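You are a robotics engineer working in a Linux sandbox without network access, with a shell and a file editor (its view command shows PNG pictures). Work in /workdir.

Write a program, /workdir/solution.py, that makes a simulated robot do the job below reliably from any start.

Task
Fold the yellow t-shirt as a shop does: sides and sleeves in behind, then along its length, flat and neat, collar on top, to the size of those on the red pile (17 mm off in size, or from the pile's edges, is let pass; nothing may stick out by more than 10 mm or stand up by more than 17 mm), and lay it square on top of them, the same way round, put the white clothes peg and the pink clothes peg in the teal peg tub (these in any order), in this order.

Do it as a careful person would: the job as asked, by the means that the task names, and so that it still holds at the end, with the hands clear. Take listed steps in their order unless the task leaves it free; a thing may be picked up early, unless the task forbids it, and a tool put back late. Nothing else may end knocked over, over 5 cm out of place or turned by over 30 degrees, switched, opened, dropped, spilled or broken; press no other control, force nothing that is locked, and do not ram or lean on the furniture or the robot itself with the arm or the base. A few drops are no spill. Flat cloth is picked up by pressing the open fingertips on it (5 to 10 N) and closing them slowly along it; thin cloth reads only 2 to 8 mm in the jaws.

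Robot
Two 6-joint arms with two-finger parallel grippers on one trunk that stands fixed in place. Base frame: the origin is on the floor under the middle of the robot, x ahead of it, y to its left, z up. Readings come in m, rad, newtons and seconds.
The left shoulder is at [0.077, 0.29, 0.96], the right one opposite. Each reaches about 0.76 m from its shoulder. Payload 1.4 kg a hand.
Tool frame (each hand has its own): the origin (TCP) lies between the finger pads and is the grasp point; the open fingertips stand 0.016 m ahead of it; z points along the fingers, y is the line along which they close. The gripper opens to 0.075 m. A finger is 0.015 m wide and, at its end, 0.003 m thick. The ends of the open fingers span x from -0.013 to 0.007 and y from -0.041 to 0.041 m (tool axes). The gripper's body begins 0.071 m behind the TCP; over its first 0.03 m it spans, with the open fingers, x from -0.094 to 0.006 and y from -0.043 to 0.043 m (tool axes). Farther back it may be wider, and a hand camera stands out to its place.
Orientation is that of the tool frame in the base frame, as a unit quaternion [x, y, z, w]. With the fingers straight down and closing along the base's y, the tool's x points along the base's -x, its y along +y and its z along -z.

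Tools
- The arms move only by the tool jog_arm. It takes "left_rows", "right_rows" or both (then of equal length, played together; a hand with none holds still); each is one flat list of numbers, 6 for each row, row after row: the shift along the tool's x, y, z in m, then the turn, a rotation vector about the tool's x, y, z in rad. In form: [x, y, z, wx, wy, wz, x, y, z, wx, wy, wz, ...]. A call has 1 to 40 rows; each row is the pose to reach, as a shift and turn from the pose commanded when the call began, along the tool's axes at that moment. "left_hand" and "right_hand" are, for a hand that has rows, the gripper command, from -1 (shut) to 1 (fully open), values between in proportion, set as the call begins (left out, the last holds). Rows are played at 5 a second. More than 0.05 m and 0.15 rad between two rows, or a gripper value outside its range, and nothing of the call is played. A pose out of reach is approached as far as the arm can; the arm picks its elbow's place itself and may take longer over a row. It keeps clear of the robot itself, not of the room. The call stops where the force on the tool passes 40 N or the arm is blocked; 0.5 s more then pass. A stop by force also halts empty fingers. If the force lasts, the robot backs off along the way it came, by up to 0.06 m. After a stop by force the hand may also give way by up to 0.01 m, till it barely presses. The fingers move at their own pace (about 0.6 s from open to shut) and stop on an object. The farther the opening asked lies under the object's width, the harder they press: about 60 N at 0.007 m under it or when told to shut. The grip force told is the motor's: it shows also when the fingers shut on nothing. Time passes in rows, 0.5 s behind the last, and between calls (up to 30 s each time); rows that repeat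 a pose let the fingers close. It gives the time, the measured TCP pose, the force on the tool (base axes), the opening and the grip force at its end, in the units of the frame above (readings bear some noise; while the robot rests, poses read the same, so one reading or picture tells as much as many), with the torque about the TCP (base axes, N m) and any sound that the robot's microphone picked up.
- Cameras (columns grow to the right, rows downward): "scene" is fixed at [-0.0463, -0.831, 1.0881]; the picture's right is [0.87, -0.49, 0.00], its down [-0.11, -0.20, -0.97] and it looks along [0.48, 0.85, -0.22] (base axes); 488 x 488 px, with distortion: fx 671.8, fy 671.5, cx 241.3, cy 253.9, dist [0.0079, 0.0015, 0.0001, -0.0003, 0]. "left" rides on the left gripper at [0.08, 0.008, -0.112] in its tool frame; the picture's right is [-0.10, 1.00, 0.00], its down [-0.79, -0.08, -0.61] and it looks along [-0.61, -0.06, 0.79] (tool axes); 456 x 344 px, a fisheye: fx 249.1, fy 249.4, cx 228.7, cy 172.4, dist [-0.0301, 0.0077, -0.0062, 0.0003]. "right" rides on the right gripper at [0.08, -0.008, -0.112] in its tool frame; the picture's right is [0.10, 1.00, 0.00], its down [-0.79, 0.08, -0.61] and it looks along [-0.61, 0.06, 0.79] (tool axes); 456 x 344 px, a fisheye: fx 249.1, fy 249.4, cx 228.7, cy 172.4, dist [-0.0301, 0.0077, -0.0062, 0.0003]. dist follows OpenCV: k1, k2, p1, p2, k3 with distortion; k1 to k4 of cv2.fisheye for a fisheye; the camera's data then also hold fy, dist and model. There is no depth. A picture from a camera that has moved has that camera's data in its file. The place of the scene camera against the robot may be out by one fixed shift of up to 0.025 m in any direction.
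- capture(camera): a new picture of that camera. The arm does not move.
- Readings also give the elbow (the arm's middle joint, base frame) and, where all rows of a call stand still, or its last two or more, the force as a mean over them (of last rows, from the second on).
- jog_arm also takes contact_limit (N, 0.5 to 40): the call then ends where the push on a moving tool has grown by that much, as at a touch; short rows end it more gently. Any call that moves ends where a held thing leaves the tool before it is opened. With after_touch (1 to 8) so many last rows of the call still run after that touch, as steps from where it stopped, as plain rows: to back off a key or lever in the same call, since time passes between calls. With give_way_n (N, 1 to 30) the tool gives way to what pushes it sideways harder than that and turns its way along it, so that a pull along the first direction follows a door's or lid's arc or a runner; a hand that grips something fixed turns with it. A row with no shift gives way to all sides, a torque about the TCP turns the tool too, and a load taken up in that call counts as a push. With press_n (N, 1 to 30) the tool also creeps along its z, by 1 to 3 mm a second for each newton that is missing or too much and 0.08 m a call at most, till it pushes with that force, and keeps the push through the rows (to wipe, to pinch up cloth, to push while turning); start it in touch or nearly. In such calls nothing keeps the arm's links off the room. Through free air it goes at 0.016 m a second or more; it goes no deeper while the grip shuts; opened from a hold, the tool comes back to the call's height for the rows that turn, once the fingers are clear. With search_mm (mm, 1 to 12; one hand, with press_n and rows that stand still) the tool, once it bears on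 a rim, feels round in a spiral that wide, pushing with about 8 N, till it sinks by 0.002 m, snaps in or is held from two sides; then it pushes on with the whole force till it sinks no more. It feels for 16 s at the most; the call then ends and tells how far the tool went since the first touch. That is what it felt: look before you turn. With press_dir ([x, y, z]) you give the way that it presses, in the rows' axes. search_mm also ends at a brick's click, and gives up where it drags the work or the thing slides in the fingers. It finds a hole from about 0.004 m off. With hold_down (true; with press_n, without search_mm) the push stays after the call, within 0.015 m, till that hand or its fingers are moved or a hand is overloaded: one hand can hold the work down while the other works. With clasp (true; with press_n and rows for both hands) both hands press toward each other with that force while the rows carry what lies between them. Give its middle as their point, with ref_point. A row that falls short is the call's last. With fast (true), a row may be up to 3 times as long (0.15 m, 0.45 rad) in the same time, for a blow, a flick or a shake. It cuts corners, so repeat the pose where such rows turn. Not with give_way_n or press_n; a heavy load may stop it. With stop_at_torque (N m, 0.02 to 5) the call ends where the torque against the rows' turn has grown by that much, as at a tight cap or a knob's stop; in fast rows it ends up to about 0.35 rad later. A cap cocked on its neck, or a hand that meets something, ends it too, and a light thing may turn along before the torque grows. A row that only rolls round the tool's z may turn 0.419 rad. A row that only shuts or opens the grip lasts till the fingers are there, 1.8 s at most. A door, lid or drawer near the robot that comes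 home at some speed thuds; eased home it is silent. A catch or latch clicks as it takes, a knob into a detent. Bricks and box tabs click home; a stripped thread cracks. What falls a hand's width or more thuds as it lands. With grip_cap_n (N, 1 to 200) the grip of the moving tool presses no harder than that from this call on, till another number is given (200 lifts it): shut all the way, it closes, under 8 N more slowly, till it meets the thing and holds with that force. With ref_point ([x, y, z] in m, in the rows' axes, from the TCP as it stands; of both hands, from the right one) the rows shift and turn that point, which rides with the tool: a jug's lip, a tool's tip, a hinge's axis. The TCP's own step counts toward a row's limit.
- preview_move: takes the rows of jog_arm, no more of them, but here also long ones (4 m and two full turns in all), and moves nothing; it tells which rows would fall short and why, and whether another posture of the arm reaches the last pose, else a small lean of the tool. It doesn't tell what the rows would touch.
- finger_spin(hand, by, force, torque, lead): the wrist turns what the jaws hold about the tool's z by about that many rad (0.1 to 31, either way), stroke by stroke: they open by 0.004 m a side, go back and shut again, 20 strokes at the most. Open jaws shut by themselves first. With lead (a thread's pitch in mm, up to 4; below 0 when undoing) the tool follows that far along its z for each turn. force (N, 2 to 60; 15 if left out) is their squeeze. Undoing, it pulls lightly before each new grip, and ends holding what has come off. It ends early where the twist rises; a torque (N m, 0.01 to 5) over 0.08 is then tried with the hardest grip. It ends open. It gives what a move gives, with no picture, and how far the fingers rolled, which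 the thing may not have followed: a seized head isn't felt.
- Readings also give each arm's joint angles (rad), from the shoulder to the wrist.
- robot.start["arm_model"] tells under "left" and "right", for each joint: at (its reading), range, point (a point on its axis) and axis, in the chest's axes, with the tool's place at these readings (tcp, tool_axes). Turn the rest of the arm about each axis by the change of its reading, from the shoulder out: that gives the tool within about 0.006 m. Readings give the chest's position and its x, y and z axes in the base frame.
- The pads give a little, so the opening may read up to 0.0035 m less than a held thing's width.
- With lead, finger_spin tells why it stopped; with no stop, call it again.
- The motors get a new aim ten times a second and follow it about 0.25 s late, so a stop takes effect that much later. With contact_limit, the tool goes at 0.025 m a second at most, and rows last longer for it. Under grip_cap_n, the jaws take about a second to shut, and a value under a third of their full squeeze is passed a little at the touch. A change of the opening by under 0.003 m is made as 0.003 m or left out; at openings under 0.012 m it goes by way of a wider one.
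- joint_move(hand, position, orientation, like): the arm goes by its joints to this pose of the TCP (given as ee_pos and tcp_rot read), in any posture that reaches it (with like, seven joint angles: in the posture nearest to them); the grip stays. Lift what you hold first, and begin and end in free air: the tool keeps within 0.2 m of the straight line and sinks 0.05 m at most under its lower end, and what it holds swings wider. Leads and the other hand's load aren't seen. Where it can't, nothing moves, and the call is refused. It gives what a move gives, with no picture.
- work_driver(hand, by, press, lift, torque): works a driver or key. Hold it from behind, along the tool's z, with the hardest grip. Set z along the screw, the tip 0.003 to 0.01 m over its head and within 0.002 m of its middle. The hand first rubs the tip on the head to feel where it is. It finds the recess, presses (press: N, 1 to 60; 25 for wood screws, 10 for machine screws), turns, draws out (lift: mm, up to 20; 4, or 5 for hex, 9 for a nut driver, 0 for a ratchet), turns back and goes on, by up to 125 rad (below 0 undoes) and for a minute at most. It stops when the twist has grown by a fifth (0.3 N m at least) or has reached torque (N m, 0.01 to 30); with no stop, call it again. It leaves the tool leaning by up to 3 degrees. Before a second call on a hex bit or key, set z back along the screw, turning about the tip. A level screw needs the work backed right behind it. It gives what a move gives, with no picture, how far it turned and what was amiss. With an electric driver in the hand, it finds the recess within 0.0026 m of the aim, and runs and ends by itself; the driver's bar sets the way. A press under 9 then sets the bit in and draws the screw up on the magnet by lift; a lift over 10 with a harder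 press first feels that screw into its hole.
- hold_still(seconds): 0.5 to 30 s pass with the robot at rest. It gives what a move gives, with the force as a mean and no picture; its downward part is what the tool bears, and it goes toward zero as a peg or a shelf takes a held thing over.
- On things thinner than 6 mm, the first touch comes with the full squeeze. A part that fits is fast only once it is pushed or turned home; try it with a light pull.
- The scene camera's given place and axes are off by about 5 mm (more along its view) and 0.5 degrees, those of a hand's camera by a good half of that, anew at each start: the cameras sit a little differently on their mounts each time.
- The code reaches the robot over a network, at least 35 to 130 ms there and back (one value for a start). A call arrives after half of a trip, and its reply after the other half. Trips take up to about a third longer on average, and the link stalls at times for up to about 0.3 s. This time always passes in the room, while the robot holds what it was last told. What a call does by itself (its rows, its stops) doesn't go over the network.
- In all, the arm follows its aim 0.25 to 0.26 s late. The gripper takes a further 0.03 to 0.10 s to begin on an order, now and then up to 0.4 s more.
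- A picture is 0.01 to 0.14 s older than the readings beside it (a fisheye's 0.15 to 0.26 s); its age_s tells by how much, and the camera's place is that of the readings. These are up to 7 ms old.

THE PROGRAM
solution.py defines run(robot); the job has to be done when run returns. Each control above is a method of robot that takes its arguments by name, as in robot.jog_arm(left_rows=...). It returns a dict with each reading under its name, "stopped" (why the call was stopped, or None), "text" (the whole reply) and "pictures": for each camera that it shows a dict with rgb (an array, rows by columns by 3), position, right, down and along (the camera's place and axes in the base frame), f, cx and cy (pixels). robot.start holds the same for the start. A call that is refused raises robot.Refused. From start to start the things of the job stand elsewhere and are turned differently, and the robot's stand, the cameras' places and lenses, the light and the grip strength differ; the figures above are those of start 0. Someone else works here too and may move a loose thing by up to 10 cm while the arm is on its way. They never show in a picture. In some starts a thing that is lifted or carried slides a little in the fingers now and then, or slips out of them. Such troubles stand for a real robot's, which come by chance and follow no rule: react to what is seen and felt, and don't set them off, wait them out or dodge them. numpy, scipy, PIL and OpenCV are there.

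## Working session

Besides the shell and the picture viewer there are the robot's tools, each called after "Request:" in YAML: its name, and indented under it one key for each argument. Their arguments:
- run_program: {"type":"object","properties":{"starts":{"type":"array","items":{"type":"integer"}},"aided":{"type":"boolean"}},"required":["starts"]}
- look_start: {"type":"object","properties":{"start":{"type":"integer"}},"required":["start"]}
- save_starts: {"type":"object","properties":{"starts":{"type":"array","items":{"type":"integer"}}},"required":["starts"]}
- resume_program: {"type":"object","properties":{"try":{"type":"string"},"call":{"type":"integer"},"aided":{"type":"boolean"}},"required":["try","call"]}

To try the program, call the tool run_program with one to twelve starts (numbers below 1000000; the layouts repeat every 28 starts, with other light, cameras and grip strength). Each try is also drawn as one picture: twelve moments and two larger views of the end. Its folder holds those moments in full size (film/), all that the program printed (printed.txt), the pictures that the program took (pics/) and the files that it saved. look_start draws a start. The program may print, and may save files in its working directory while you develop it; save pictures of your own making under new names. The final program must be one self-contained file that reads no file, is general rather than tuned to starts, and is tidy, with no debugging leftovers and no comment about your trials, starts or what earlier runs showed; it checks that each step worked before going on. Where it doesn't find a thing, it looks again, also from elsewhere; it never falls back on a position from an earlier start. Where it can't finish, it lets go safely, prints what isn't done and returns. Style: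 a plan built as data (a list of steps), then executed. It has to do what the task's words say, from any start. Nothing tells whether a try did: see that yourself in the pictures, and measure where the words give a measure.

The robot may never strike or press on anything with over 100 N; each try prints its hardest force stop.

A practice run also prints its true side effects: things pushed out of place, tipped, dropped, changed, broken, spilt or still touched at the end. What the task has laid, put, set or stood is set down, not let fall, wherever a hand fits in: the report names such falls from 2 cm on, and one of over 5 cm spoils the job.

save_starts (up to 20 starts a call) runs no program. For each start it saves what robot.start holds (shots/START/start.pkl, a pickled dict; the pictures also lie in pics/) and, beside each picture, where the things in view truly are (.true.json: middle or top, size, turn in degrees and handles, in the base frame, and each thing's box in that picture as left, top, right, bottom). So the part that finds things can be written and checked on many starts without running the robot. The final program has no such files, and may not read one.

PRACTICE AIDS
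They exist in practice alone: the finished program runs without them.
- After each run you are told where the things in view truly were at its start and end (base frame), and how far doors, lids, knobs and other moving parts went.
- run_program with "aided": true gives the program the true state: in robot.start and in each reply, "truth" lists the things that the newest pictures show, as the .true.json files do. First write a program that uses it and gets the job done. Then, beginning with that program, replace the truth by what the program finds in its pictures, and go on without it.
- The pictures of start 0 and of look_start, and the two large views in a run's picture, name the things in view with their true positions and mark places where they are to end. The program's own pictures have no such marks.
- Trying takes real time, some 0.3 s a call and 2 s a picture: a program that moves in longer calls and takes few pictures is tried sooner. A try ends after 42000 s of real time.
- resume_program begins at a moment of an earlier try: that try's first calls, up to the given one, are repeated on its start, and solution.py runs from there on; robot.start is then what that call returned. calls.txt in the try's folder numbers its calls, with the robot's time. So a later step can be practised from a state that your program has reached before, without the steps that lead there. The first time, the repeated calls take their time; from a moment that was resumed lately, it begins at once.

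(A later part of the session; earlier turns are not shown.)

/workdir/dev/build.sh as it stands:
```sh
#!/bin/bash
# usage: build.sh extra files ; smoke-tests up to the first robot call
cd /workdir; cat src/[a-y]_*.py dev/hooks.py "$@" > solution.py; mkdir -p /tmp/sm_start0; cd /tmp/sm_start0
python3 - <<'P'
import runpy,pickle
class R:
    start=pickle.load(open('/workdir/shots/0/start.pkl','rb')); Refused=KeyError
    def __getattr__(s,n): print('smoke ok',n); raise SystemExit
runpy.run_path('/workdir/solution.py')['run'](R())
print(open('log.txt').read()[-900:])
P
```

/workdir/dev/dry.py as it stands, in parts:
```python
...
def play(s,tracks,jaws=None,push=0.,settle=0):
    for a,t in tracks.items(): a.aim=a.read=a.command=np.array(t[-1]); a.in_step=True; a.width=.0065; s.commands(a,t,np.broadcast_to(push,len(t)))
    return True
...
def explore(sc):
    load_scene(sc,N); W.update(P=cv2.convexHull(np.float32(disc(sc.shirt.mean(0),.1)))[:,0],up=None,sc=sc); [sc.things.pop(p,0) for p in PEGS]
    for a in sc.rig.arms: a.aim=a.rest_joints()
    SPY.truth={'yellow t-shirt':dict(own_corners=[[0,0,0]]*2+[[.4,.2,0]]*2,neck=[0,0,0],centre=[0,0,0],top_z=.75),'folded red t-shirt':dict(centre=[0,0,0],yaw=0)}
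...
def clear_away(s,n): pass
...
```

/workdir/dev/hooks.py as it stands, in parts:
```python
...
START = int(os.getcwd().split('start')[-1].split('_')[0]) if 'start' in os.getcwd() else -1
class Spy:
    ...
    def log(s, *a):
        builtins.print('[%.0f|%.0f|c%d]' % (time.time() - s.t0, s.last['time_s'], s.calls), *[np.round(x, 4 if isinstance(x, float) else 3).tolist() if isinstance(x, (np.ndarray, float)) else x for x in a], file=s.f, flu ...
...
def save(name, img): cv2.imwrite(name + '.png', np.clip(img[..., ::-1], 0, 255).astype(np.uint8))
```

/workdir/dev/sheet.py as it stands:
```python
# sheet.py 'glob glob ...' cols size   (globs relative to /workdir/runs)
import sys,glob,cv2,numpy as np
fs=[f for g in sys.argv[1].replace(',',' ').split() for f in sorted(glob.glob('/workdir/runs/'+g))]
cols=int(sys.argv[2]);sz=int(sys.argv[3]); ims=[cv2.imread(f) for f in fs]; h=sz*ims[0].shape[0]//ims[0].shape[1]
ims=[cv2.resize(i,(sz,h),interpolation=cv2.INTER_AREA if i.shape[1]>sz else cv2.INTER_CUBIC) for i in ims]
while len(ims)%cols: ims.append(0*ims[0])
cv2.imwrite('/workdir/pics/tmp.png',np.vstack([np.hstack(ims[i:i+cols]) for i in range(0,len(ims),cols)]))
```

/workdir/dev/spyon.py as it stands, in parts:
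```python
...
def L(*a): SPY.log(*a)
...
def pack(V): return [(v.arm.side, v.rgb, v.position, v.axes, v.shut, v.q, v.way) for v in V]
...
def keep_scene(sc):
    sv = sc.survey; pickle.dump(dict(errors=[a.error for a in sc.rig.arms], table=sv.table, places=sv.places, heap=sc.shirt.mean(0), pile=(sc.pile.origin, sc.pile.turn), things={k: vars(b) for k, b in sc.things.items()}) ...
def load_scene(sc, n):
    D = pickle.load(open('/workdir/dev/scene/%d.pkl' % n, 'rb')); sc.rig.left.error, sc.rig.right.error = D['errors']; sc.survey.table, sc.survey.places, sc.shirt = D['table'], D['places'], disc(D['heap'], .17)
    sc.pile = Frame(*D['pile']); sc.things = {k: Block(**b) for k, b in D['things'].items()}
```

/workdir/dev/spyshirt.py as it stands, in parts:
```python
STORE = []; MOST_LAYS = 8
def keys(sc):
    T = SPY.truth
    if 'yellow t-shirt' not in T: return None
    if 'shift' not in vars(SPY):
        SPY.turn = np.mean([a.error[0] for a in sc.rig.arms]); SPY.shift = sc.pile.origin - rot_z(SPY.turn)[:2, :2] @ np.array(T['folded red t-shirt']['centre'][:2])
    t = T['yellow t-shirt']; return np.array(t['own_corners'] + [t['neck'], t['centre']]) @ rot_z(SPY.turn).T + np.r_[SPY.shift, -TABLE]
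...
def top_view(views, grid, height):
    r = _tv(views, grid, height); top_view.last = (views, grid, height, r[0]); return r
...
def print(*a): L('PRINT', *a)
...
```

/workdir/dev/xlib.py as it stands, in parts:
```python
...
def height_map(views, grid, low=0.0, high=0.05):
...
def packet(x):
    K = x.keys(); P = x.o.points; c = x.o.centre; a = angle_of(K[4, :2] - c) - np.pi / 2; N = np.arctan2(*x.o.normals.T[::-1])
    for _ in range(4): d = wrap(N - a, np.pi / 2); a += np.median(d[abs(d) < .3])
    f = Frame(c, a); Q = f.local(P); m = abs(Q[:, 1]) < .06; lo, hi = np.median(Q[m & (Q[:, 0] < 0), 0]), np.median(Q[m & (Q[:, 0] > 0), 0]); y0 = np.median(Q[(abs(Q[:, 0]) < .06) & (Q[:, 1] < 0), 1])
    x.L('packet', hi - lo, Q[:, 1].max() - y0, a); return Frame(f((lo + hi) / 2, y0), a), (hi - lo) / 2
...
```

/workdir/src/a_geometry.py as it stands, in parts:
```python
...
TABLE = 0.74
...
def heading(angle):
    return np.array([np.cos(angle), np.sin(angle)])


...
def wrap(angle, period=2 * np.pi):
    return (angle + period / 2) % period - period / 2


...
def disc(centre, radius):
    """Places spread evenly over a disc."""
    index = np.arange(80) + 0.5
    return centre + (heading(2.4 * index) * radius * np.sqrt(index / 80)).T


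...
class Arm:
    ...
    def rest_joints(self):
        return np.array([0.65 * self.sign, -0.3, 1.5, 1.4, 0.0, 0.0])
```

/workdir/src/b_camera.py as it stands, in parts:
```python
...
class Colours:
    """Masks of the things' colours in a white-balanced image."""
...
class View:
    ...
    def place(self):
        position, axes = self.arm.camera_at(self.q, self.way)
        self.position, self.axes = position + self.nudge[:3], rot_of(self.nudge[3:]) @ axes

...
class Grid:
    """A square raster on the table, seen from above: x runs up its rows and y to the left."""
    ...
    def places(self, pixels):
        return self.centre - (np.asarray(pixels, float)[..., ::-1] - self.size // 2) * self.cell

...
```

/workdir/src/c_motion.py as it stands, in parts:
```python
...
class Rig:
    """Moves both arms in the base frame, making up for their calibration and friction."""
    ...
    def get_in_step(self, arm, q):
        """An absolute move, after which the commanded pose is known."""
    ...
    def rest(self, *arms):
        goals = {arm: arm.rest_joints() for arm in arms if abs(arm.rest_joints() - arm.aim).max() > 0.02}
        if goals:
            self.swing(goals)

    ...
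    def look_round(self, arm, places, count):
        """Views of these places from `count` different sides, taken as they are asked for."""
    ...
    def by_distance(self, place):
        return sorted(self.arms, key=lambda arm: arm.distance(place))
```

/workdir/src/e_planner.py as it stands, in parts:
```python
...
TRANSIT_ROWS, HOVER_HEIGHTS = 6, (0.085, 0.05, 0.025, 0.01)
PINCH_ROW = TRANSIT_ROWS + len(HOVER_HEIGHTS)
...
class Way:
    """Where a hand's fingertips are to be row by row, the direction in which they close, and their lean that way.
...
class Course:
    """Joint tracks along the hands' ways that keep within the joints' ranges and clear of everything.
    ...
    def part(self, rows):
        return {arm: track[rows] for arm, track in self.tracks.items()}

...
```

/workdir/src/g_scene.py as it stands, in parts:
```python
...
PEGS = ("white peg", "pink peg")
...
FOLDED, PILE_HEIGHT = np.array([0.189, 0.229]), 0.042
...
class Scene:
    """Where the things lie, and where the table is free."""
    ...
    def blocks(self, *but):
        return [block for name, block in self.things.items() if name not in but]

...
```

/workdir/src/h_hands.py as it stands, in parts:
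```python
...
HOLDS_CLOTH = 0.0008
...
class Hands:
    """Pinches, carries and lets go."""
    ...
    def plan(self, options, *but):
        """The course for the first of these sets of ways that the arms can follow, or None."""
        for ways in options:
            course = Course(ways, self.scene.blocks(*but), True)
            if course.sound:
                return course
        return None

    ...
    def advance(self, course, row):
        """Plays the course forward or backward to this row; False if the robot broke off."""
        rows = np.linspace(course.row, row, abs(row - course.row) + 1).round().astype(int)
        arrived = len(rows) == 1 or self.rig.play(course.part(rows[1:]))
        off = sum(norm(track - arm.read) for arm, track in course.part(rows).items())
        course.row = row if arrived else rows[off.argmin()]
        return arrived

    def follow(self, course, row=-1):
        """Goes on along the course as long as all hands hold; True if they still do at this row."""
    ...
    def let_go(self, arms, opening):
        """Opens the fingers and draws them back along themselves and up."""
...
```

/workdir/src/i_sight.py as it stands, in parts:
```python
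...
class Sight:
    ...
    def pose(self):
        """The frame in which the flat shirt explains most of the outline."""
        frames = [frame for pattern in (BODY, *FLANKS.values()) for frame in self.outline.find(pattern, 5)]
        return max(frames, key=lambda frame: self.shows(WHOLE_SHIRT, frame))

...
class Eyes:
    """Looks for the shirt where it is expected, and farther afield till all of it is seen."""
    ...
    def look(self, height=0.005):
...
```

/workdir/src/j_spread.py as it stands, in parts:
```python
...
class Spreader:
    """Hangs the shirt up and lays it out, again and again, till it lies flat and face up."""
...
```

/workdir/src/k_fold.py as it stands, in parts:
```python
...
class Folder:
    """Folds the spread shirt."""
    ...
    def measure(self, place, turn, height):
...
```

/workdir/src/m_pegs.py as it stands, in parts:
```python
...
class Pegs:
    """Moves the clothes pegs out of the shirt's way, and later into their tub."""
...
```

View /workdir/pics/tmp.png

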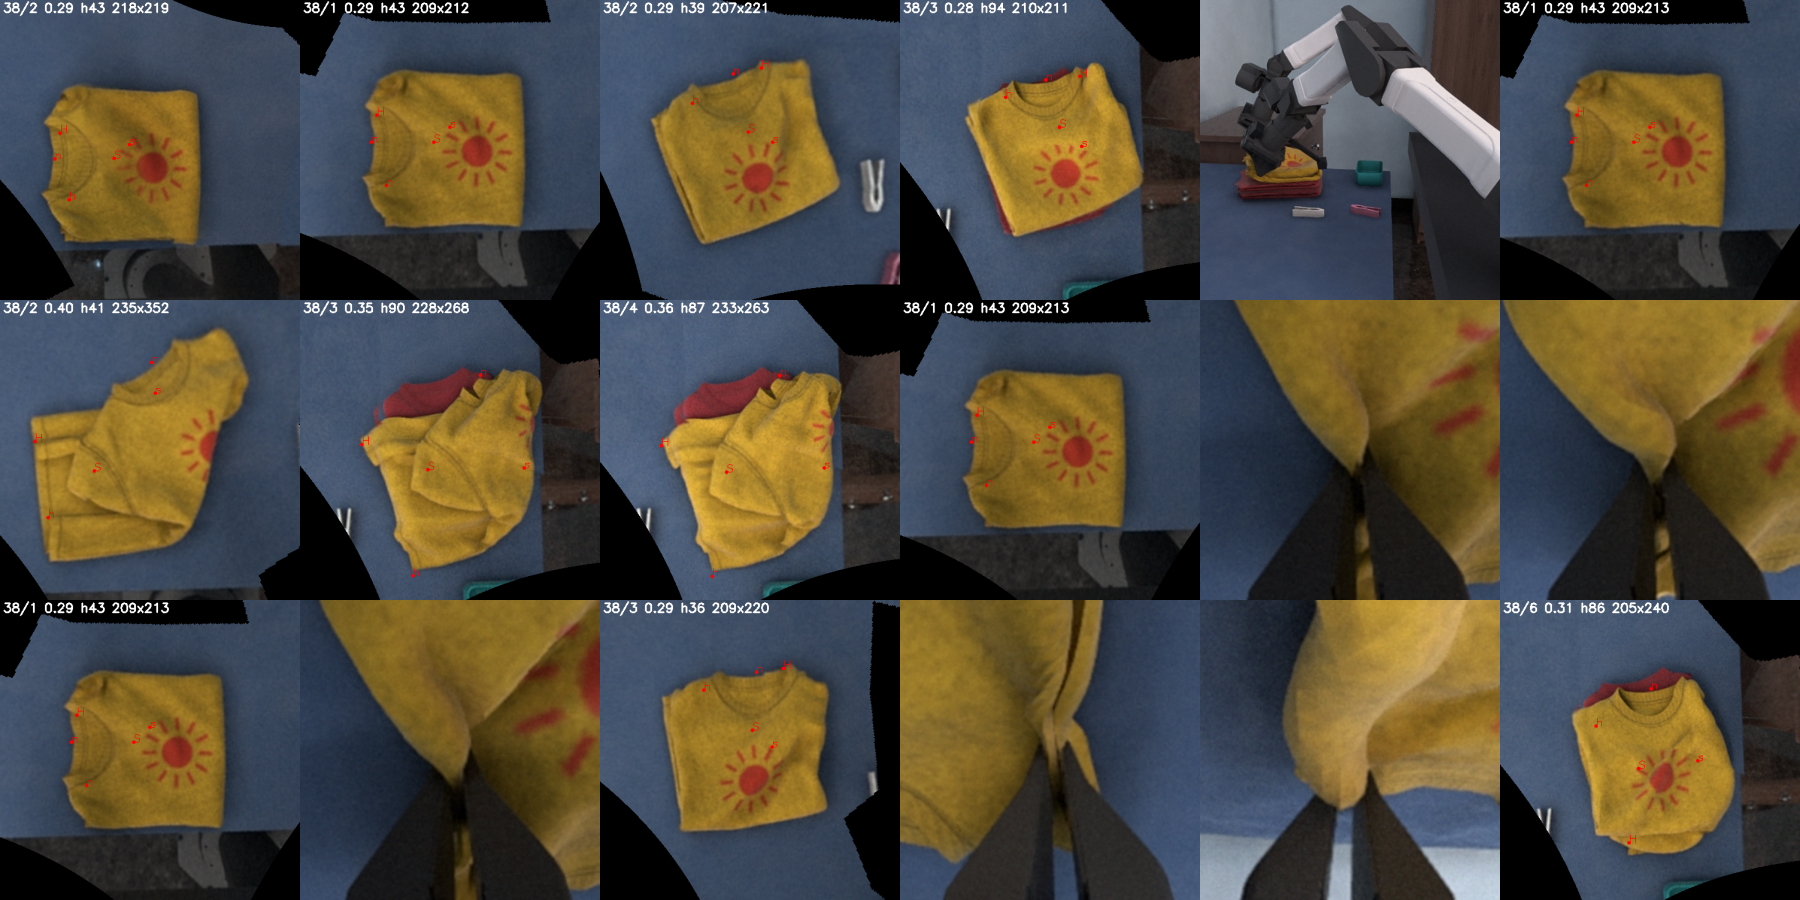

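```bash
cd /workdir && cat runs/026_start38/log.txt | cut -c1-110; head -3 runs/026_start38/calls.txt; tail -n 42 runs/026_start38/calls.txt | cut -c1-70
python3 - <<'E'
import sys; sys.path.insert(0,'dev'); from ed import sub
sub('src/e', ('class Way:','class Course:'), '''class Way:
    """Where a hand's fingertips are to be row by row, the direction in which they close, and their lean that way.

    `twist` and `tilt` say by what angle the closing and the pointing may comfortably be off.
    """

    def __init__(self, places, closing=0.0, twist=9.0, lean=0.0, tilt=0.8):
        self.places = np.array(places, float)
        self.closing, self.twist, self.lean, self.tilt = (np.broadcast_to(v, len(self.places)).astype(float)
                                                          for v in (closing, twist, lean, tilt))
        self.pointing = np.c_[(heading(self.closing) * np.sin(self.lean)).T, -np.cos(self.lean)]

    def with_approach(self, scoop):
        first = np.r_[np.zeros(HOLD_ROW, int), :len(self.places)]
        way = Way(*(v[first] for v in (self.places, self.closing, self.twist, self.lean, self.tilt)))
        way.places[:PINCH_ROW, 2] += np.r_[[0.15] * TRANSIT_ROWS, HOVER_HEIGHTS]
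        way.places[:HOLD_ROW, :2] -= scoop * heading(self.closing[0])
        way.twist[:TRANSIT_ROWS] = way.tilt[:TRANSIT_ROWS] = 9.0
        return way


''','PINCH_ROW = TRANSIT_ROWS + len(HOVER_HEIGHTS)\n','PINCH_ROW = TRANSIT_ROWS + len(HOVER_HEIGHTS)\nHOLD_ROW = PINCH_ROW + 1\n',
'''sets both fingertips level on each way's first place.''','''sets both fingertips level, `scoop` short of each way's first place.''',
'def __init__(self, ways, blocks, pinch):','def __init__(self, ways, blocks, pinch, scoop=0.0):','way.with_approach()','way.with_approach(scoop)','PINCH_ROW * pinch','HOLD_ROW * pinch')
sub('src/h',('    def plan(self','    def advance'),'''    def plan(self, options, scoop=SCOOP, but=None):
        """The course for the first of these sets of ways that the arms can follow, or None."""
        for ways in options:
            course = Course(ways, self.scene.blocks(but), True, scoop)
            if course.sound:
                return course
        return None

    def pinch(self, course, least=HOLDS_CLOTH, opening=2 * SCOOP, force=7.0):
        """Sets the open fingertips down, presses and shuts them; True if each hand then holds `least` or more."""
        rig, arms = self.rig, course.arms
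        rig.rest(*(arm for arm in rig.arms if arm not in arms))
        descent = np.r_[TRANSIT_ROWS + 1:PINCH_ROW + 1, PINCH_ROW, PINCH_ROW]
        pushes = force * np.r_[np.zeros(len(descent) - 2), 0.4, 1.0]
        halfway = {arm: [track.mean(0)] for arm, track in course.part([PINCH_ROW, HOLD_ROW]).items()}
        if (rig.play(course.part(np.r_[:TRANSIT_ROWS + 1]), dict.fromkeys(arms, opening))
                and rig.play(course.part(descent), push=pushes)
                and rig.play(halfway, dict.fromkeys(arms, opening / 2), force)
                and rig.play(course.part([HOLD_ROW] * 2), dict.fromkeys(arms, 0.0), force)
                and min(arm.width for arm in arms) >= least):
            return True
        self.let_go(arms, opening)
        return False

''','HOLDS_CLOTH = 0.0008','HOLDS_CLOTH, SCOOP = 0.0008, 0.018','''def ways_through(stations, step, tilt=0.8):
    """Ways through stations (x, y, height, closing, twist, lean); all''','''def ways_through(stations, step):
    """Ways through stations (x, y, height, closing, twist, lean, tilt); all''','[1, 1, 1, 0.06, 0, 0.08]','[1, 1, 1, 0.06, 0, 0.08, 0]','twist, lean = (','twist, lean, tilt = (',
'def ways_through','''def station(place, height, closing, twist, lean=0.0, tilt=0.8):
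    return (*place, height, closing, twist, lean, tilt)


def ways_through''')
E
cat > dev/res.py <<'E'
exec(open('/workdir/dev/xlib.py').read().split('def height_map')[1].split('def packet')[0].join(['def height_map','']))
SHOTS = [0]
def shot(cam='scene'):
    SHOTS[0] += 1; save('shot%02d' % SHOTS[0], np.array(SPY.capture(camera=cam)['pictures'][cam]['rgb']))
def stereo(centre, radius, base=0., arm=None):
    V = list(rig.look_round(arm or rig.by_distance(centre)[0], disc(centre, radius), 3)); g = Grid(centre, radius * 1.15, .0015)
    H, S = height_map(V, g, base, base + .06); im = cv2.applyColorMap(((H - base) / .06 * 255).clip(0, 255).astype(np.uint8), cv2.COLORMAP_TURBO)[..., ::-1]
    im = im * Colours(top_view(V, g, base + .015)[0]).shirt[..., None]; save('look%02dh' % len(STORE), cv2.resize(im, (380, 380)))
    STORE[-1]['stereo'] = pack(V); pickle.dump(STORE, open('looks.pkl', 'wb'))
def run(robot):
    global SPY, rig, sc, hands, eyes, pegs, sp, fo, l, r
    SPY = Spy(robot); rig = Rig(SPY); sc = Scene(rig); hands, eyes = Hands(rig, sc), Eyes(rig, sc); pegs = Pegs(rig, sc, hands); sp = Spreader(rig, sc, hands, eyes); fo = Folder(rig, sc, hands, eyes, sp); l, r = rig.arms
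    if os.path.exists('/workdir/dev/scene/%d.pkl' % START):
        load_scene(sc, START)
        for a in rig.arms: rig.get_in_step(a, a.rest_joints())
    else: sc.explore(); keep_scene(sc)
    try: main()
    except Exception: L('CRASH', traceback.format_exc()[-900:]); builtins.print('CRASH', traceback.format_exc()[-500:])
E
python3 - <<'E'
import sys; sys.path.insert(0,'/workdir/dev'); from ed import sub
sub('src/m',('        return ways_through({arm: [(*peg','    def shift'),'''        stops = ((peg.centre, 0.0, closing, 0.06), (peg.centre, 0.08, closing, 0.3), (place, 0.08, final, 0.15),
                 (place, height, final, 0.1))
        return ways_through({arm: [station(*stop, tilt=0.4) for stop in stops]}, np.array([0.02, 0.035, 0.013]))

''','hands.plan(options, name)','hands.plan(options, 0.0, name)','hands.pinch(course, 0.045, 0.0, 0.006)','hands.pinch(course, 0.006, 0.045, 0.0)','hands.advance(course, PINCH_ROW)','hands.advance(course, HOLD_ROW)')
sub('dev/spyon','w.places[PINCH_ROW]','w.places[HOLD_ROW]')
E
cat > dev/e1.py <<'E'
def climb(arm, y=0., d=.022, high=.07):
    P, Q = fo.packet.frame, sc.pile; x = fo.packet.size[0] / 2 - d; a, b = P.turn + np.pi, P.turn + wrap(Q.turn - P.turn) + np.pi; H = PILE_HEIGHT
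    S = [station(P(x, y), -.003, a, .15), station(P(x + .005, y), .02, a, .15, .3), station(Q(-.12, y), H + high, b, .15, .5), station(Q(-.06, y), H + high - .01, b, .15, .6), station(Q(-.015, y), H + .025, b, .15, .9, .4), station(Q(x + .005, y), H + .012, b, .15, 1., .3)]
    c = hands.plan([ways_through({arm: S}, .018)])
    assert hands.pinch(c, .004)
    n = c.length - HOLD_ROW
    for k in (.45, .65, .8): hands.follow(c, HOLD_ROW + int(k * n)); shot()
    hands.follow(c); shot(); hands.let_go([arm], .02)
    fo.measure(Q.origin, Q.turn, H); stereo(Q.origin, .16, H)
def main():
    for p in PEGS: pegs.clear_away(p)
    keep_scene(sc)
    K = keys(sc); fo.measure(K[5, :2], -np.pi / 2, 0.); L('before climb'); climb(r)
E
bash dev/build.sh dev/spyon.py dev/spyshirt.py dev/res.py dev/e1.py
```

```text
[3|470|c7] look 1 0.29 0.783 [[0.28, 0.313, 0.006], [0.373, 0.326, 0.01], [0.357, 0.228, 0.018], [0.337, 0.25,
[3|470|c7] packet 0.2028 0.2123 -0.0137
[3|470|c7] course 32.2814 0.09
[26|476|c10] pinched [0.005] [[0.404, 0.23, 0.739]]
[67|480|c12] release [0.0043] [[0.478, 0.039, 0.755]]
[93|496|c23] look 3 0.29 0.776 [[0.551, 0.176, 0.006], [0.58, 0.07, 0.01], [0.475, 0.085, 0.016], [0.497, 0.11
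[93|496|c23] packet 0.2064 0.2083 -1.3992
[93|496|c23] course 61.8481 0.03
[127|507|c26] pinched [0.0059, 0.0062] [[0.516, 0.213, 0.737], [0.544, 0.048, 0.74]]
[243|519|c31] release [0.0056, 0.0053] [[0.542, -0.142, 0.796], [0.585, -0.286, 0.796]]
[272|535|c45] look 6 0.31 0.826 [[0.553, -0.148, 0.043], [0.389, -0.195, 0.002], [0.504, -0.292, 0.043], [0.49
1 2.3 s joint_move
2 4.0 s joint_move
3 5.4 s jog_arm
356 468.5 s joint_move
357 470.2 s jog_arm
358 470.3 s capture
359 472.5 s jog_arm
360 474.3 s jog_arm
361 475.7 s jog_arm
362 475.8 s capture
363 480.5 s jog_arm
364 482.1 s jog_arm
365 484.6 s jog_arm
366 484.7 s capture
367 486.8 s jog_arm
368 486.9 s capture
369 489.9 s jog_arm
370 490.0 s capture
371 492.8 s jog_arm
372 492.9 s capture
373 495.7 s jog_arm
374 495.8 s capture
375 502.8 s jog_arm
376 504.7 s jog_arm
377 506.7 s jog_arm
378 506.8 s capture
379 506.9 s capture
380 515.5 s jog_arm
381 518.8 s jog_arm
382 518.9 s capture
383 520.6 s jog_arm
384 522.8 s jog_arm
385 524.7 s jog_arm
386 524.8 s capture
387 526.4 s jog_arm
388 526.5 s capture
389 528.4 s jog_arm
390 528.5 s capture
391 530.9 s jog_arm
392 531.0 s capture
393 532.4 s jog_arm
394 532.5 s capture
395 535.4 s jog_arm
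396 535.5 s capture
397 539.5 s capture
smoke ok joint_move
```

Request:
resume_program:
  try: "026_start38"
  call: 374
  aided: true

```text
start 38: the program ran to its end; ended at 675 s after 150 calls; force stops 0; side effects: none; picture: runs/032_start38/film.png
truly, at the start (base frame, m): yellow t-shirt middle [0.532, 0.137, 0.766], its own corners (two of the hem, then the upper outer ends) [[0.55, 0.131, 0.741], [0.514, 0.187, 0.741], [0.491, 0.223, 0.745], [0.6, 0.065, 0.741]], the middle of its top edge [0.528, 0.252, 0.741], 24% lying open; white clothes peg middle [0.404, -0.076, 0.748], turned 179.0 degrees; teal peg tub top [0.277, -0.319, 0.744], turned -89.0 degrees; pink clothes peg middle [0.276, -0.098, 0.748], turned -15.0 degrees; teal peg tub middle [0.277, -0.319, 0.76], turned -89.0 degrees; folded red t-shirt middle [0.52, -0.238, 0.771], turned -77.0 degrees; folded red t-shirt middle [0.519, -0.229, 0.75], turned -80.0 degrees
truly, at the end (base frame, m): yellow t-shirt middle [0.494, -0.171, 0.777], its own corners (two of the hem, then the upper outer ends) [[0.475, -0.021, 0.746], [0.582, -0.05, 0.753], [0.54, -0.189, 0.791], [0.508, -0.1, 0.747]], the middle of its top edge [0.595, -0.218, 0.786], 37% lying open; white clothes peg middle [0.365, -0.34, 0.748], turned 135.0 degrees; teal peg tub top [0.277, -0.319, 0.744], turned -89.0 degrees; pink clothes peg middle [0.687, -0.342, 0.748], turned -1.0 degrees; folded red t-shirt middle [0.52, -0.238, 0.771], turned -77.0 degrees; folded red t-shirt middle [0.519, -0.229, 0.75], turned -80.0 degrees; brass oil cup middle [0.32, 0.675, 0.758], turned 180.0 degrees; teal peg tub middle [0.277, -0.319, 0.76], turned -89.0 degrees
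truly, parts that move: top dark chest of drawers dark drawer slides from 0 (shut) to 313 (open) mm: 0 at the start, 0 to 0 on the way, 0 at the end
CRASH , line 1912, in main
    K = keys(sc); fo.measure(K[5, :2], -np.pi / 2, 0.); L('before climb'); climb(r)
                                                                           ~~~~~^^^
  File "solution.py", line 1908, in climb
    fo.measure(Q.origin, Q.turn, H); stereo(Q.origin, .16, H)
    ~~~~~~~~~~^^^^^^^^^^^^^^^^^^^^^
  File "solution.py", line 1560, in measure
    raise Trouble("the folded shirt is not of the pile's size")
<run_path>.Trouble: the folded shirt is not of the pile's size
```

```bash
cd /workdir && tail -n 28 runs/032_start38/log.txt | grep '^\[' | cut -c1-150; python3 dev/sheet.py '032_start38/look*.png 032_start38/shot*.png' 3 420
```

```text
[110|638|c120]   follow True [18.0] [[-1.0, 2.0, 76.0]]
[113|640|c122]   follow True [18.0] [[3.0, -0.0, 11.0]]
[116|644|c125]   at pink peg [0.686, -0.324] -0.0
[120|650|c130] look 1  0.04 [0.475, 0.119]
[120|650|c130]   packet [0.208, 0.209] [0.476, 0.118] -1.4193
[120|650|c130] before climb
[120|650|c130]   course r 36 34 0.0
[150|658|c135]   pinch True [5.0] [[1.0, -4.0, 3.0]]
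[173|661|c136]   follow True [4.7] [[-58.0, 202.0, 49.0]]
[187|663|c138]   follow True [4.7] [[-34.0, 126.0, 34.0]]
[199|665|c140]   follow True [4.7] [[-18.0, 69.0, 11.0]]
[209|666|c142]   follow True [4.7] [[0.0, 2.0, 0.0]]
[224|675|c150] look 2  0.046 [0.502, -0.139]
[224|675|c150]   packet [0.274, 0.212] [0.498, -0.137] 5.0513
[224|675|c150] CRASH Traceback (most recent call last):
```

View /workdir/pics/tmp.png

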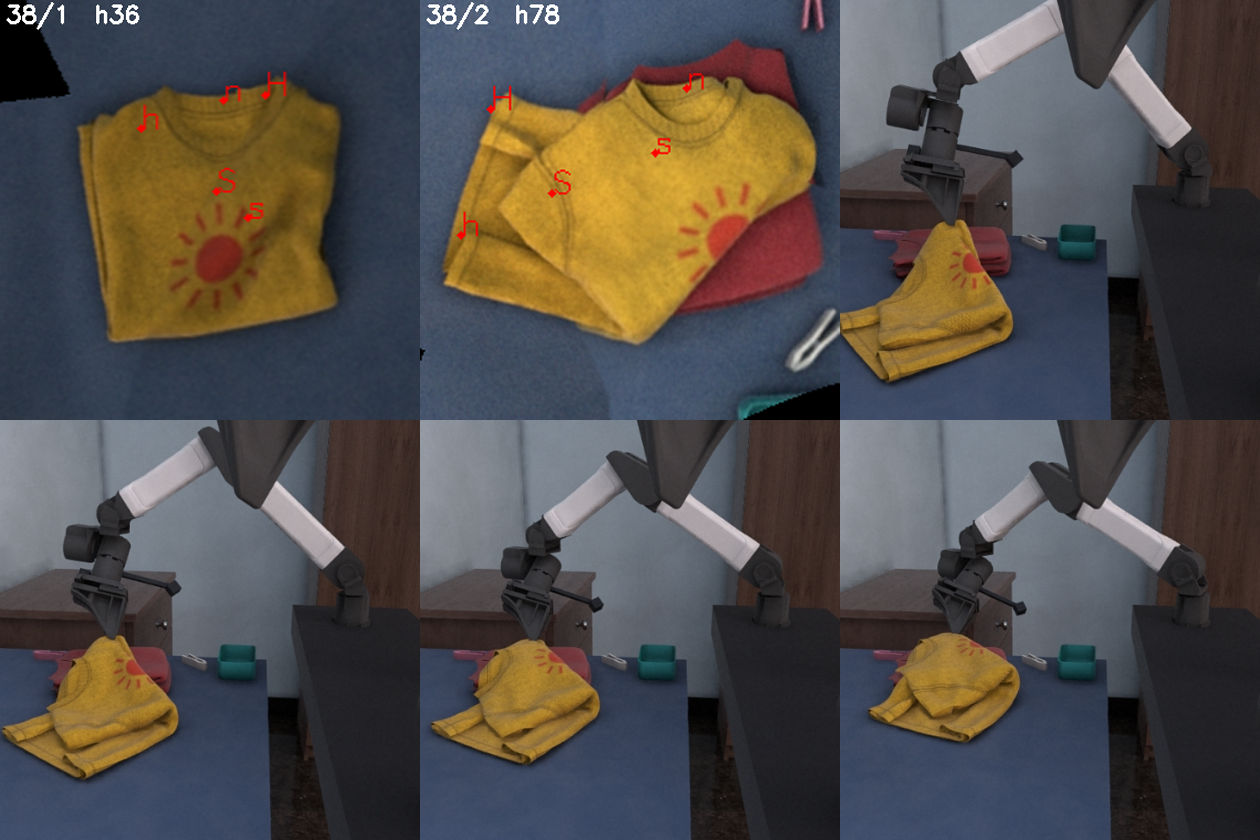

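```bash
cd /workdir && cat > dev/e1.py <<'E'
def wedge(arm, P, x, y, a, d, th=1.1, o=.05):
    c = heading(a)
    def at(depth, h, o): return station(P(x, y) + c * (depth + o / 2 * np.cos(th)), h + o / 2 * np.sin(th), a, .1, th, .1)
    S = [station(P(x + .02, y), .1, a, .3, 0), at(-.02, .03, o), at(-.02, .01, o), at(-.02, 0, o), at(-.018, 0, o)] + [at(u, 0, o) for u in np.linspace(-.01, d, 8)] + [at(d, 0, o / 2), at(d, 0.002, 0.004)]
    return S
def rows_way(S):
    x, y, h, cl, tw, le, ti = np.array(S).T; return Way(np.c_[x, y, TABLE + h], cl, tw, le, ti)
def climb(arm, y=0., d=.045, high=.06):
    P, Q = fo.packet.frame, sc.pile; x = fo.packet.size[0] / 2; a, b = P.turn + np.pi, P.turn + wrap(Q.turn - P.turn) + np.pi; H = PILE_HEIGHT
    W = wedge(arm, P, x, y, a, d); x -= d
    S = [W[-1], station(P(x + .005, y), .02, a, .15, 1.1, .2), station(Q(-.14, y), H + high, b, .15, 1.2, .2), station(Q(-.08, y), H + high - .01, b, .15, 1.2, .2), station(Q(-.035, y), H + .02, b, .15, 1.2, .2), station(Q(x + .005, y), H + .01, b, .15, 1.2, .2)]
    w = ways_through({arm: S}, .018)[arm]; rest = np.c_[w.places - [0, 0, TABLE], w.closing, w.twist, w.lean, w.tilt]
    c = hands.plan([{arm: rows_way(np.r_[W, rest[1:]])}], 0.)
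    k = HOLD_ROW
    rig.play(c.part(np.r_[:TRANSIT_ROWS, k, k + 1]), {arm: .05})
    rig.play(c.part(np.r_[k + 2:k + 13]), push=np.r_[0, 0, [3] * 9]); shot('right'); L(arm.pose()[0] - c.ways[0].places[k + 12], arm.pose()[1][:, 2])
    rig.play(c.part([k + 13]), {arm: .025}); rig.play(c.part([k + 14] * 2), {arm: 0}); c.row = k + 14; shot('right'); L(arm.width)
    n = c.length - c.row; k = c.row
    for s in (.45, .65, .8): hands.follow(c, k + int(s * n)); shot()
    hands.follow(c); shot(); hands.let_go([arm], .025)
    sc.shirt = disc(Q.origin, .19); eyes.look(H + .015); stereo(Q.origin, .16, H)
def main():
    fo.measure(np.array([.476, .118]), -np.pi / 2, 0.); L('before climb'); climb(r)
E
bash dev/build.sh dev/spyon.py dev/spyshirt.py dev/res.py dev/e1.py; sed -i "s/    if 'shift' not in vars(SPY):/    if 'folded red t-shirt' not in T: return None\n    if 'shift' not in vars(SPY):/" dev/spyshirt.py;  bash dev/build.sh dev/spyon.py dev/spyshirt.py dev/res.py dev/e1.py
```

```text
smoke ok joint_move
smoke ok joint_move
```

Request:
resume_program:
  try: "032_start38"
  call: 504
  aided: true

```text
start 38: the program ran to its end; ended at 697 s after 45 calls; force stops 0; side effects: none; picture: runs/033_start38/film.png
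truly, at the start (base frame, m): yellow t-shirt middle [0.532, 0.137, 0.766], its own corners (two of the hem, then the upper outer ends) [[0.55, 0.131, 0.741], [0.514, 0.187, 0.741], [0.491, 0.223, 0.745], [0.6, 0.065, 0.741]], the middle of its top edge [0.528, 0.252, 0.741], 24% lying open; white clothes peg middle [0.404, -0.076, 0.748], turned 179.0 degrees; teal peg tub top [0.277, -0.319, 0.744], turned -89.0 degrees; pink clothes peg middle [0.276, -0.098, 0.748], turned -15.0 degrees; teal peg tub middle [0.277, -0.319, 0.76], turned -89.0 degrees; folded red t-shirt middle [0.52, -0.238, 0.771], turned -77.0 degrees; folded red t-shirt middle [0.519, -0.229, 0.75], turned -80.0 degrees
truly, at the end (base frame, m): yellow t-shirt middle [0.473, 0.1, 0.752], its own corners (two of the hem, then the upper outer ends) [[0.554, 0.159, 0.746], [0.58, 0.052, 0.75], [0.476, 0.07, 0.756], [0.499, 0.096, 0.745]], the middle of its top edge [0.576, 0.088, 0.748], 29% lying open; white clothes peg middle [0.365, -0.34, 0.748], turned 135.0 degrees; teal peg tub top [0.277, -0.319, 0.744], turned -89.0 degrees; pink clothes peg middle [0.675, -0.34, 0.748], turned 3.0 degrees; folded red t-shirt middle [0.52, -0.238, 0.771], turned -77.0 degrees; folded red t-shirt middle [0.519, -0.229, 0.75], turned -80.0 degrees; teal peg tub middle [0.277, -0.319, 0.76], turned -89.0 degrees
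truly, parts that move: top dark chest of drawers dark drawer slides from 0 (shut) to 313 (open) mm: 0 at the start, 0 to 0 on the way, 0 at the end
```

```bash
cd /workdir && tail -n 28 runs/033_start38/log.txt | grep '^\[' | cut -c1-150; python3 dev/sheet.py '033_start38/look02*.png 033_start38/shot*.png' 4 400
```

```text
[7|660|c9] look 1  0.041 [0.475, 0.121]
[7|660|c9]   packet [0.213, 0.212] [0.477, 0.121] -1.4456
[7|660|c9] before climb
[7|660|c9]   course r 49 144 1.2
[9|663|c10]    !! jog_arm None ['right hand out of reach, approached as far as the arm can: row 9 (row 9: the arm would meet the other arm; short by 0
[10|664|c11]    !! jog_arm None ['right hand out of reach, approached as far as the arm can: row 1 (row 1: the arm would meet the other arm; short by 
[10|664|c12] [0.009, -0.069, 0.064] [0.085, 0.575, -0.814]
[11|665|c13]    !! jog_arm None ['right hand out of reach, approached as far as the arm can: row 1 (row 1: the arm would meet the other arm; short by 
[12|667|c14]    !! jog_arm None ['right hand out of reach, approached as far as the arm can: row 1 (row 1: the arm would meet the other arm; short by 
[12|667|c15] 0.0
[13|668|c16]    !! jog_arm None ['right hand out of reach, approached as far as the arm can: row 1 (row 1: the arm would meet the other arm; short by 
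[13|668|c16]   follow False [0.0] [[-44.0, 287.0, 38.0]]
[13|668|c18]    !! jog_arm None ['right hand out of reach, approached as far as the arm can: row 1 (row 1: the arm would meet the other arm; short by 
[13|668|c18]   follow False [0.0] [[-44.0, 287.0, 38.0]]
[14|669|c20]    !! jog_arm None ['right hand out of reach, approached as far as the arm can: row 1 (row 1: the arm would meet the other arm; short by 
[14|669|c20]   follow False [0.0] [[-44.0, 287.0, 38.0]]
[15|670|c22]    !! jog_arm None ['right hand out of reach, approached as far as the arm can: row 1 (row 1: the arm would meet the other arm; short by 
[15|670|c22]   follow False [0.0] [[-44.0, 287.0, 38.0]]
[18|674|c26]   RECOVER right
[29|688|c39] look 2  0.032 [0.47, 0.096]
```

View /workdir/pics/tmp.png

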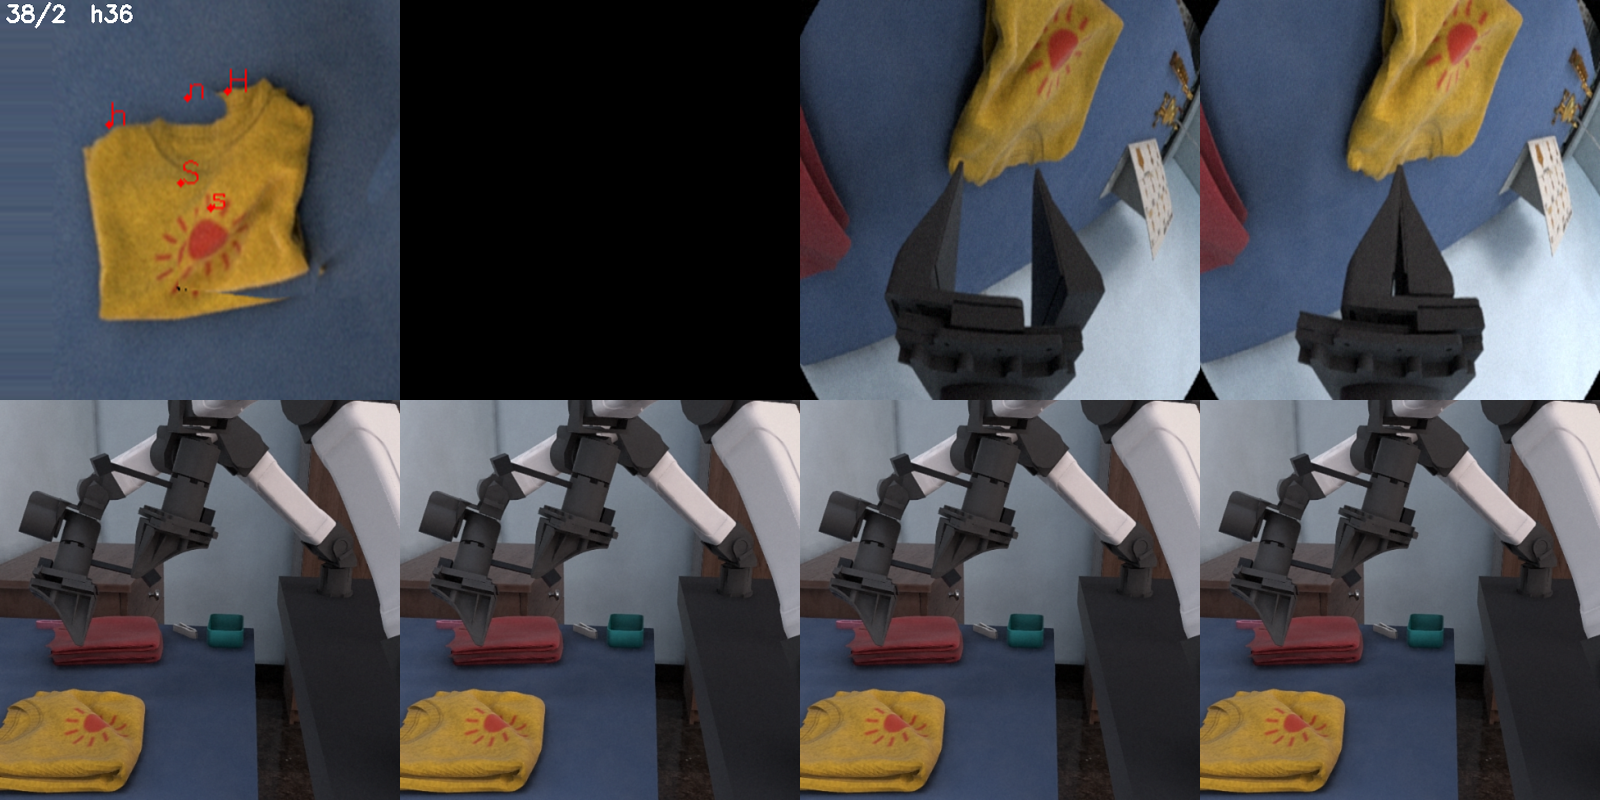

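```bash
cd /workdir && sed -i 's/^    k = HOLD_ROW$/    k = HOLD_ROW; rig.rest(rig.other(arm))/' dev/e1.py; cat > dev/b.sh <<'E'
cd /workdir; bash dev/build.sh dev/spyon.py dev/spyshirt.py dev/res.py "$@"
E
cat > dev/v.sh <<'E'
# v.sh 'globs within last run' cols size [log lines]
cd /workdir; R=$(ls runs | sort -V | tail -n1); grep -v '!!' runs/$R/log.txt | tail -n ${4:-8} | cut -c1-130; grep '!!' runs/$R/log.txt | head -n1 | cut -c1-230; set -f; G=""; for g in $1; do G="$G $R/$g"; done; python3 dev/sheet.py "$G" $2 $3
E
bash dev/b.sh dev/e1.py
```

```text
smoke ok joint_move
```

Request:
resume_program:
  try: "032_start38"
  call: 504
  aided: true

```text
start 38: the program ran to its end; ended at 692 s after 35 calls; force stops 0; side effects: none; picture: runs/034_start38/film.png
truly, at the start (base frame, m): yellow t-shirt middle [0.532, 0.137, 0.766], its own corners (two of the hem, then the upper outer ends) [[0.55, 0.131, 0.741], [0.514, 0.187, 0.741], [0.491, 0.223, 0.745], [0.6, 0.065, 0.741]], the middle of its top edge [0.528, 0.252, 0.741], 24% lying open; white clothes peg middle [0.404, -0.076, 0.748], turned 179.0 degrees; teal peg tub top [0.277, -0.319, 0.744], turned -89.0 degrees; pink clothes peg middle [0.276, -0.098, 0.748], turned -15.0 degrees; teal peg tub middle [0.277, -0.319, 0.76], turned -89.0 degrees; folded red t-shirt middle [0.52, -0.238, 0.771], turned -77.0 degrees; folded red t-shirt middle [0.519, -0.229, 0.75], turned -80.0 degrees
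truly, at the end (base frame, m): yellow t-shirt middle [0.517, -0.225, 0.789], its own corners (two of the hem, then the upper outer ends) [[0.598, -0.166, 0.786], [0.616, -0.286, 0.79], [0.52, -0.259, 0.799], [0.542, -0.228, 0.786]], the middle of its top edge [0.615, -0.26, 0.792], 29% lying open; white clothes peg middle [0.365, -0.34, 0.748], turned 135.0 degrees; teal peg tub top [0.277, -0.319, 0.744], turned -89.0 degrees; pink clothes peg middle [0.675, -0.34, 0.748], turned 3.0 degrees; folded red t-shirt middle [0.535, -0.274, 0.771], turned -68.0 degrees; folded red t-shirt middle [0.521, -0.235, 0.75], turned -80.0 degrees; teal peg tub middle [0.277, -0.319, 0.76], turned -89.0 degrees
truly, parts that move: top dark chest of drawers dark drawer slides from 0 (shut) to 313 (open) mm: 0 at the start, 0 to 0 on the way, 0 at the end
```

```bash
cd /workdir && bash dev/v.sh 'look02*.png shot*.png' 4 380 12
```

```text
[6|660|c9] look 1  0.041 [0.475, 0.12]
[6|660|c9]   packet [0.213, 0.213] [0.477, 0.12] -1.4678
[6|660|c9] before climb
[6|660|c9]   course r 49 143 1.2
[17|668|c13] [0.013, -0.017, -0.006] [-0.011, 0.838, -0.545]
[44|671|c16] 0.0068
[73|674|c17]   follow True [6.8] [[-56.0, 205.0, 40.0]]
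[92|676|c19]   follow True [6.8] [[-36.0, 127.0, 29.0]]
[110|677|c21]   follow True [6.8] [[-22.0, 71.0, 6.0]]
[131|679|c23]   follow True [6.8] [[1.0, 2.0, 0.0]]
[155|684|c29] look 2  0.037 [0.533, -0.21]
```

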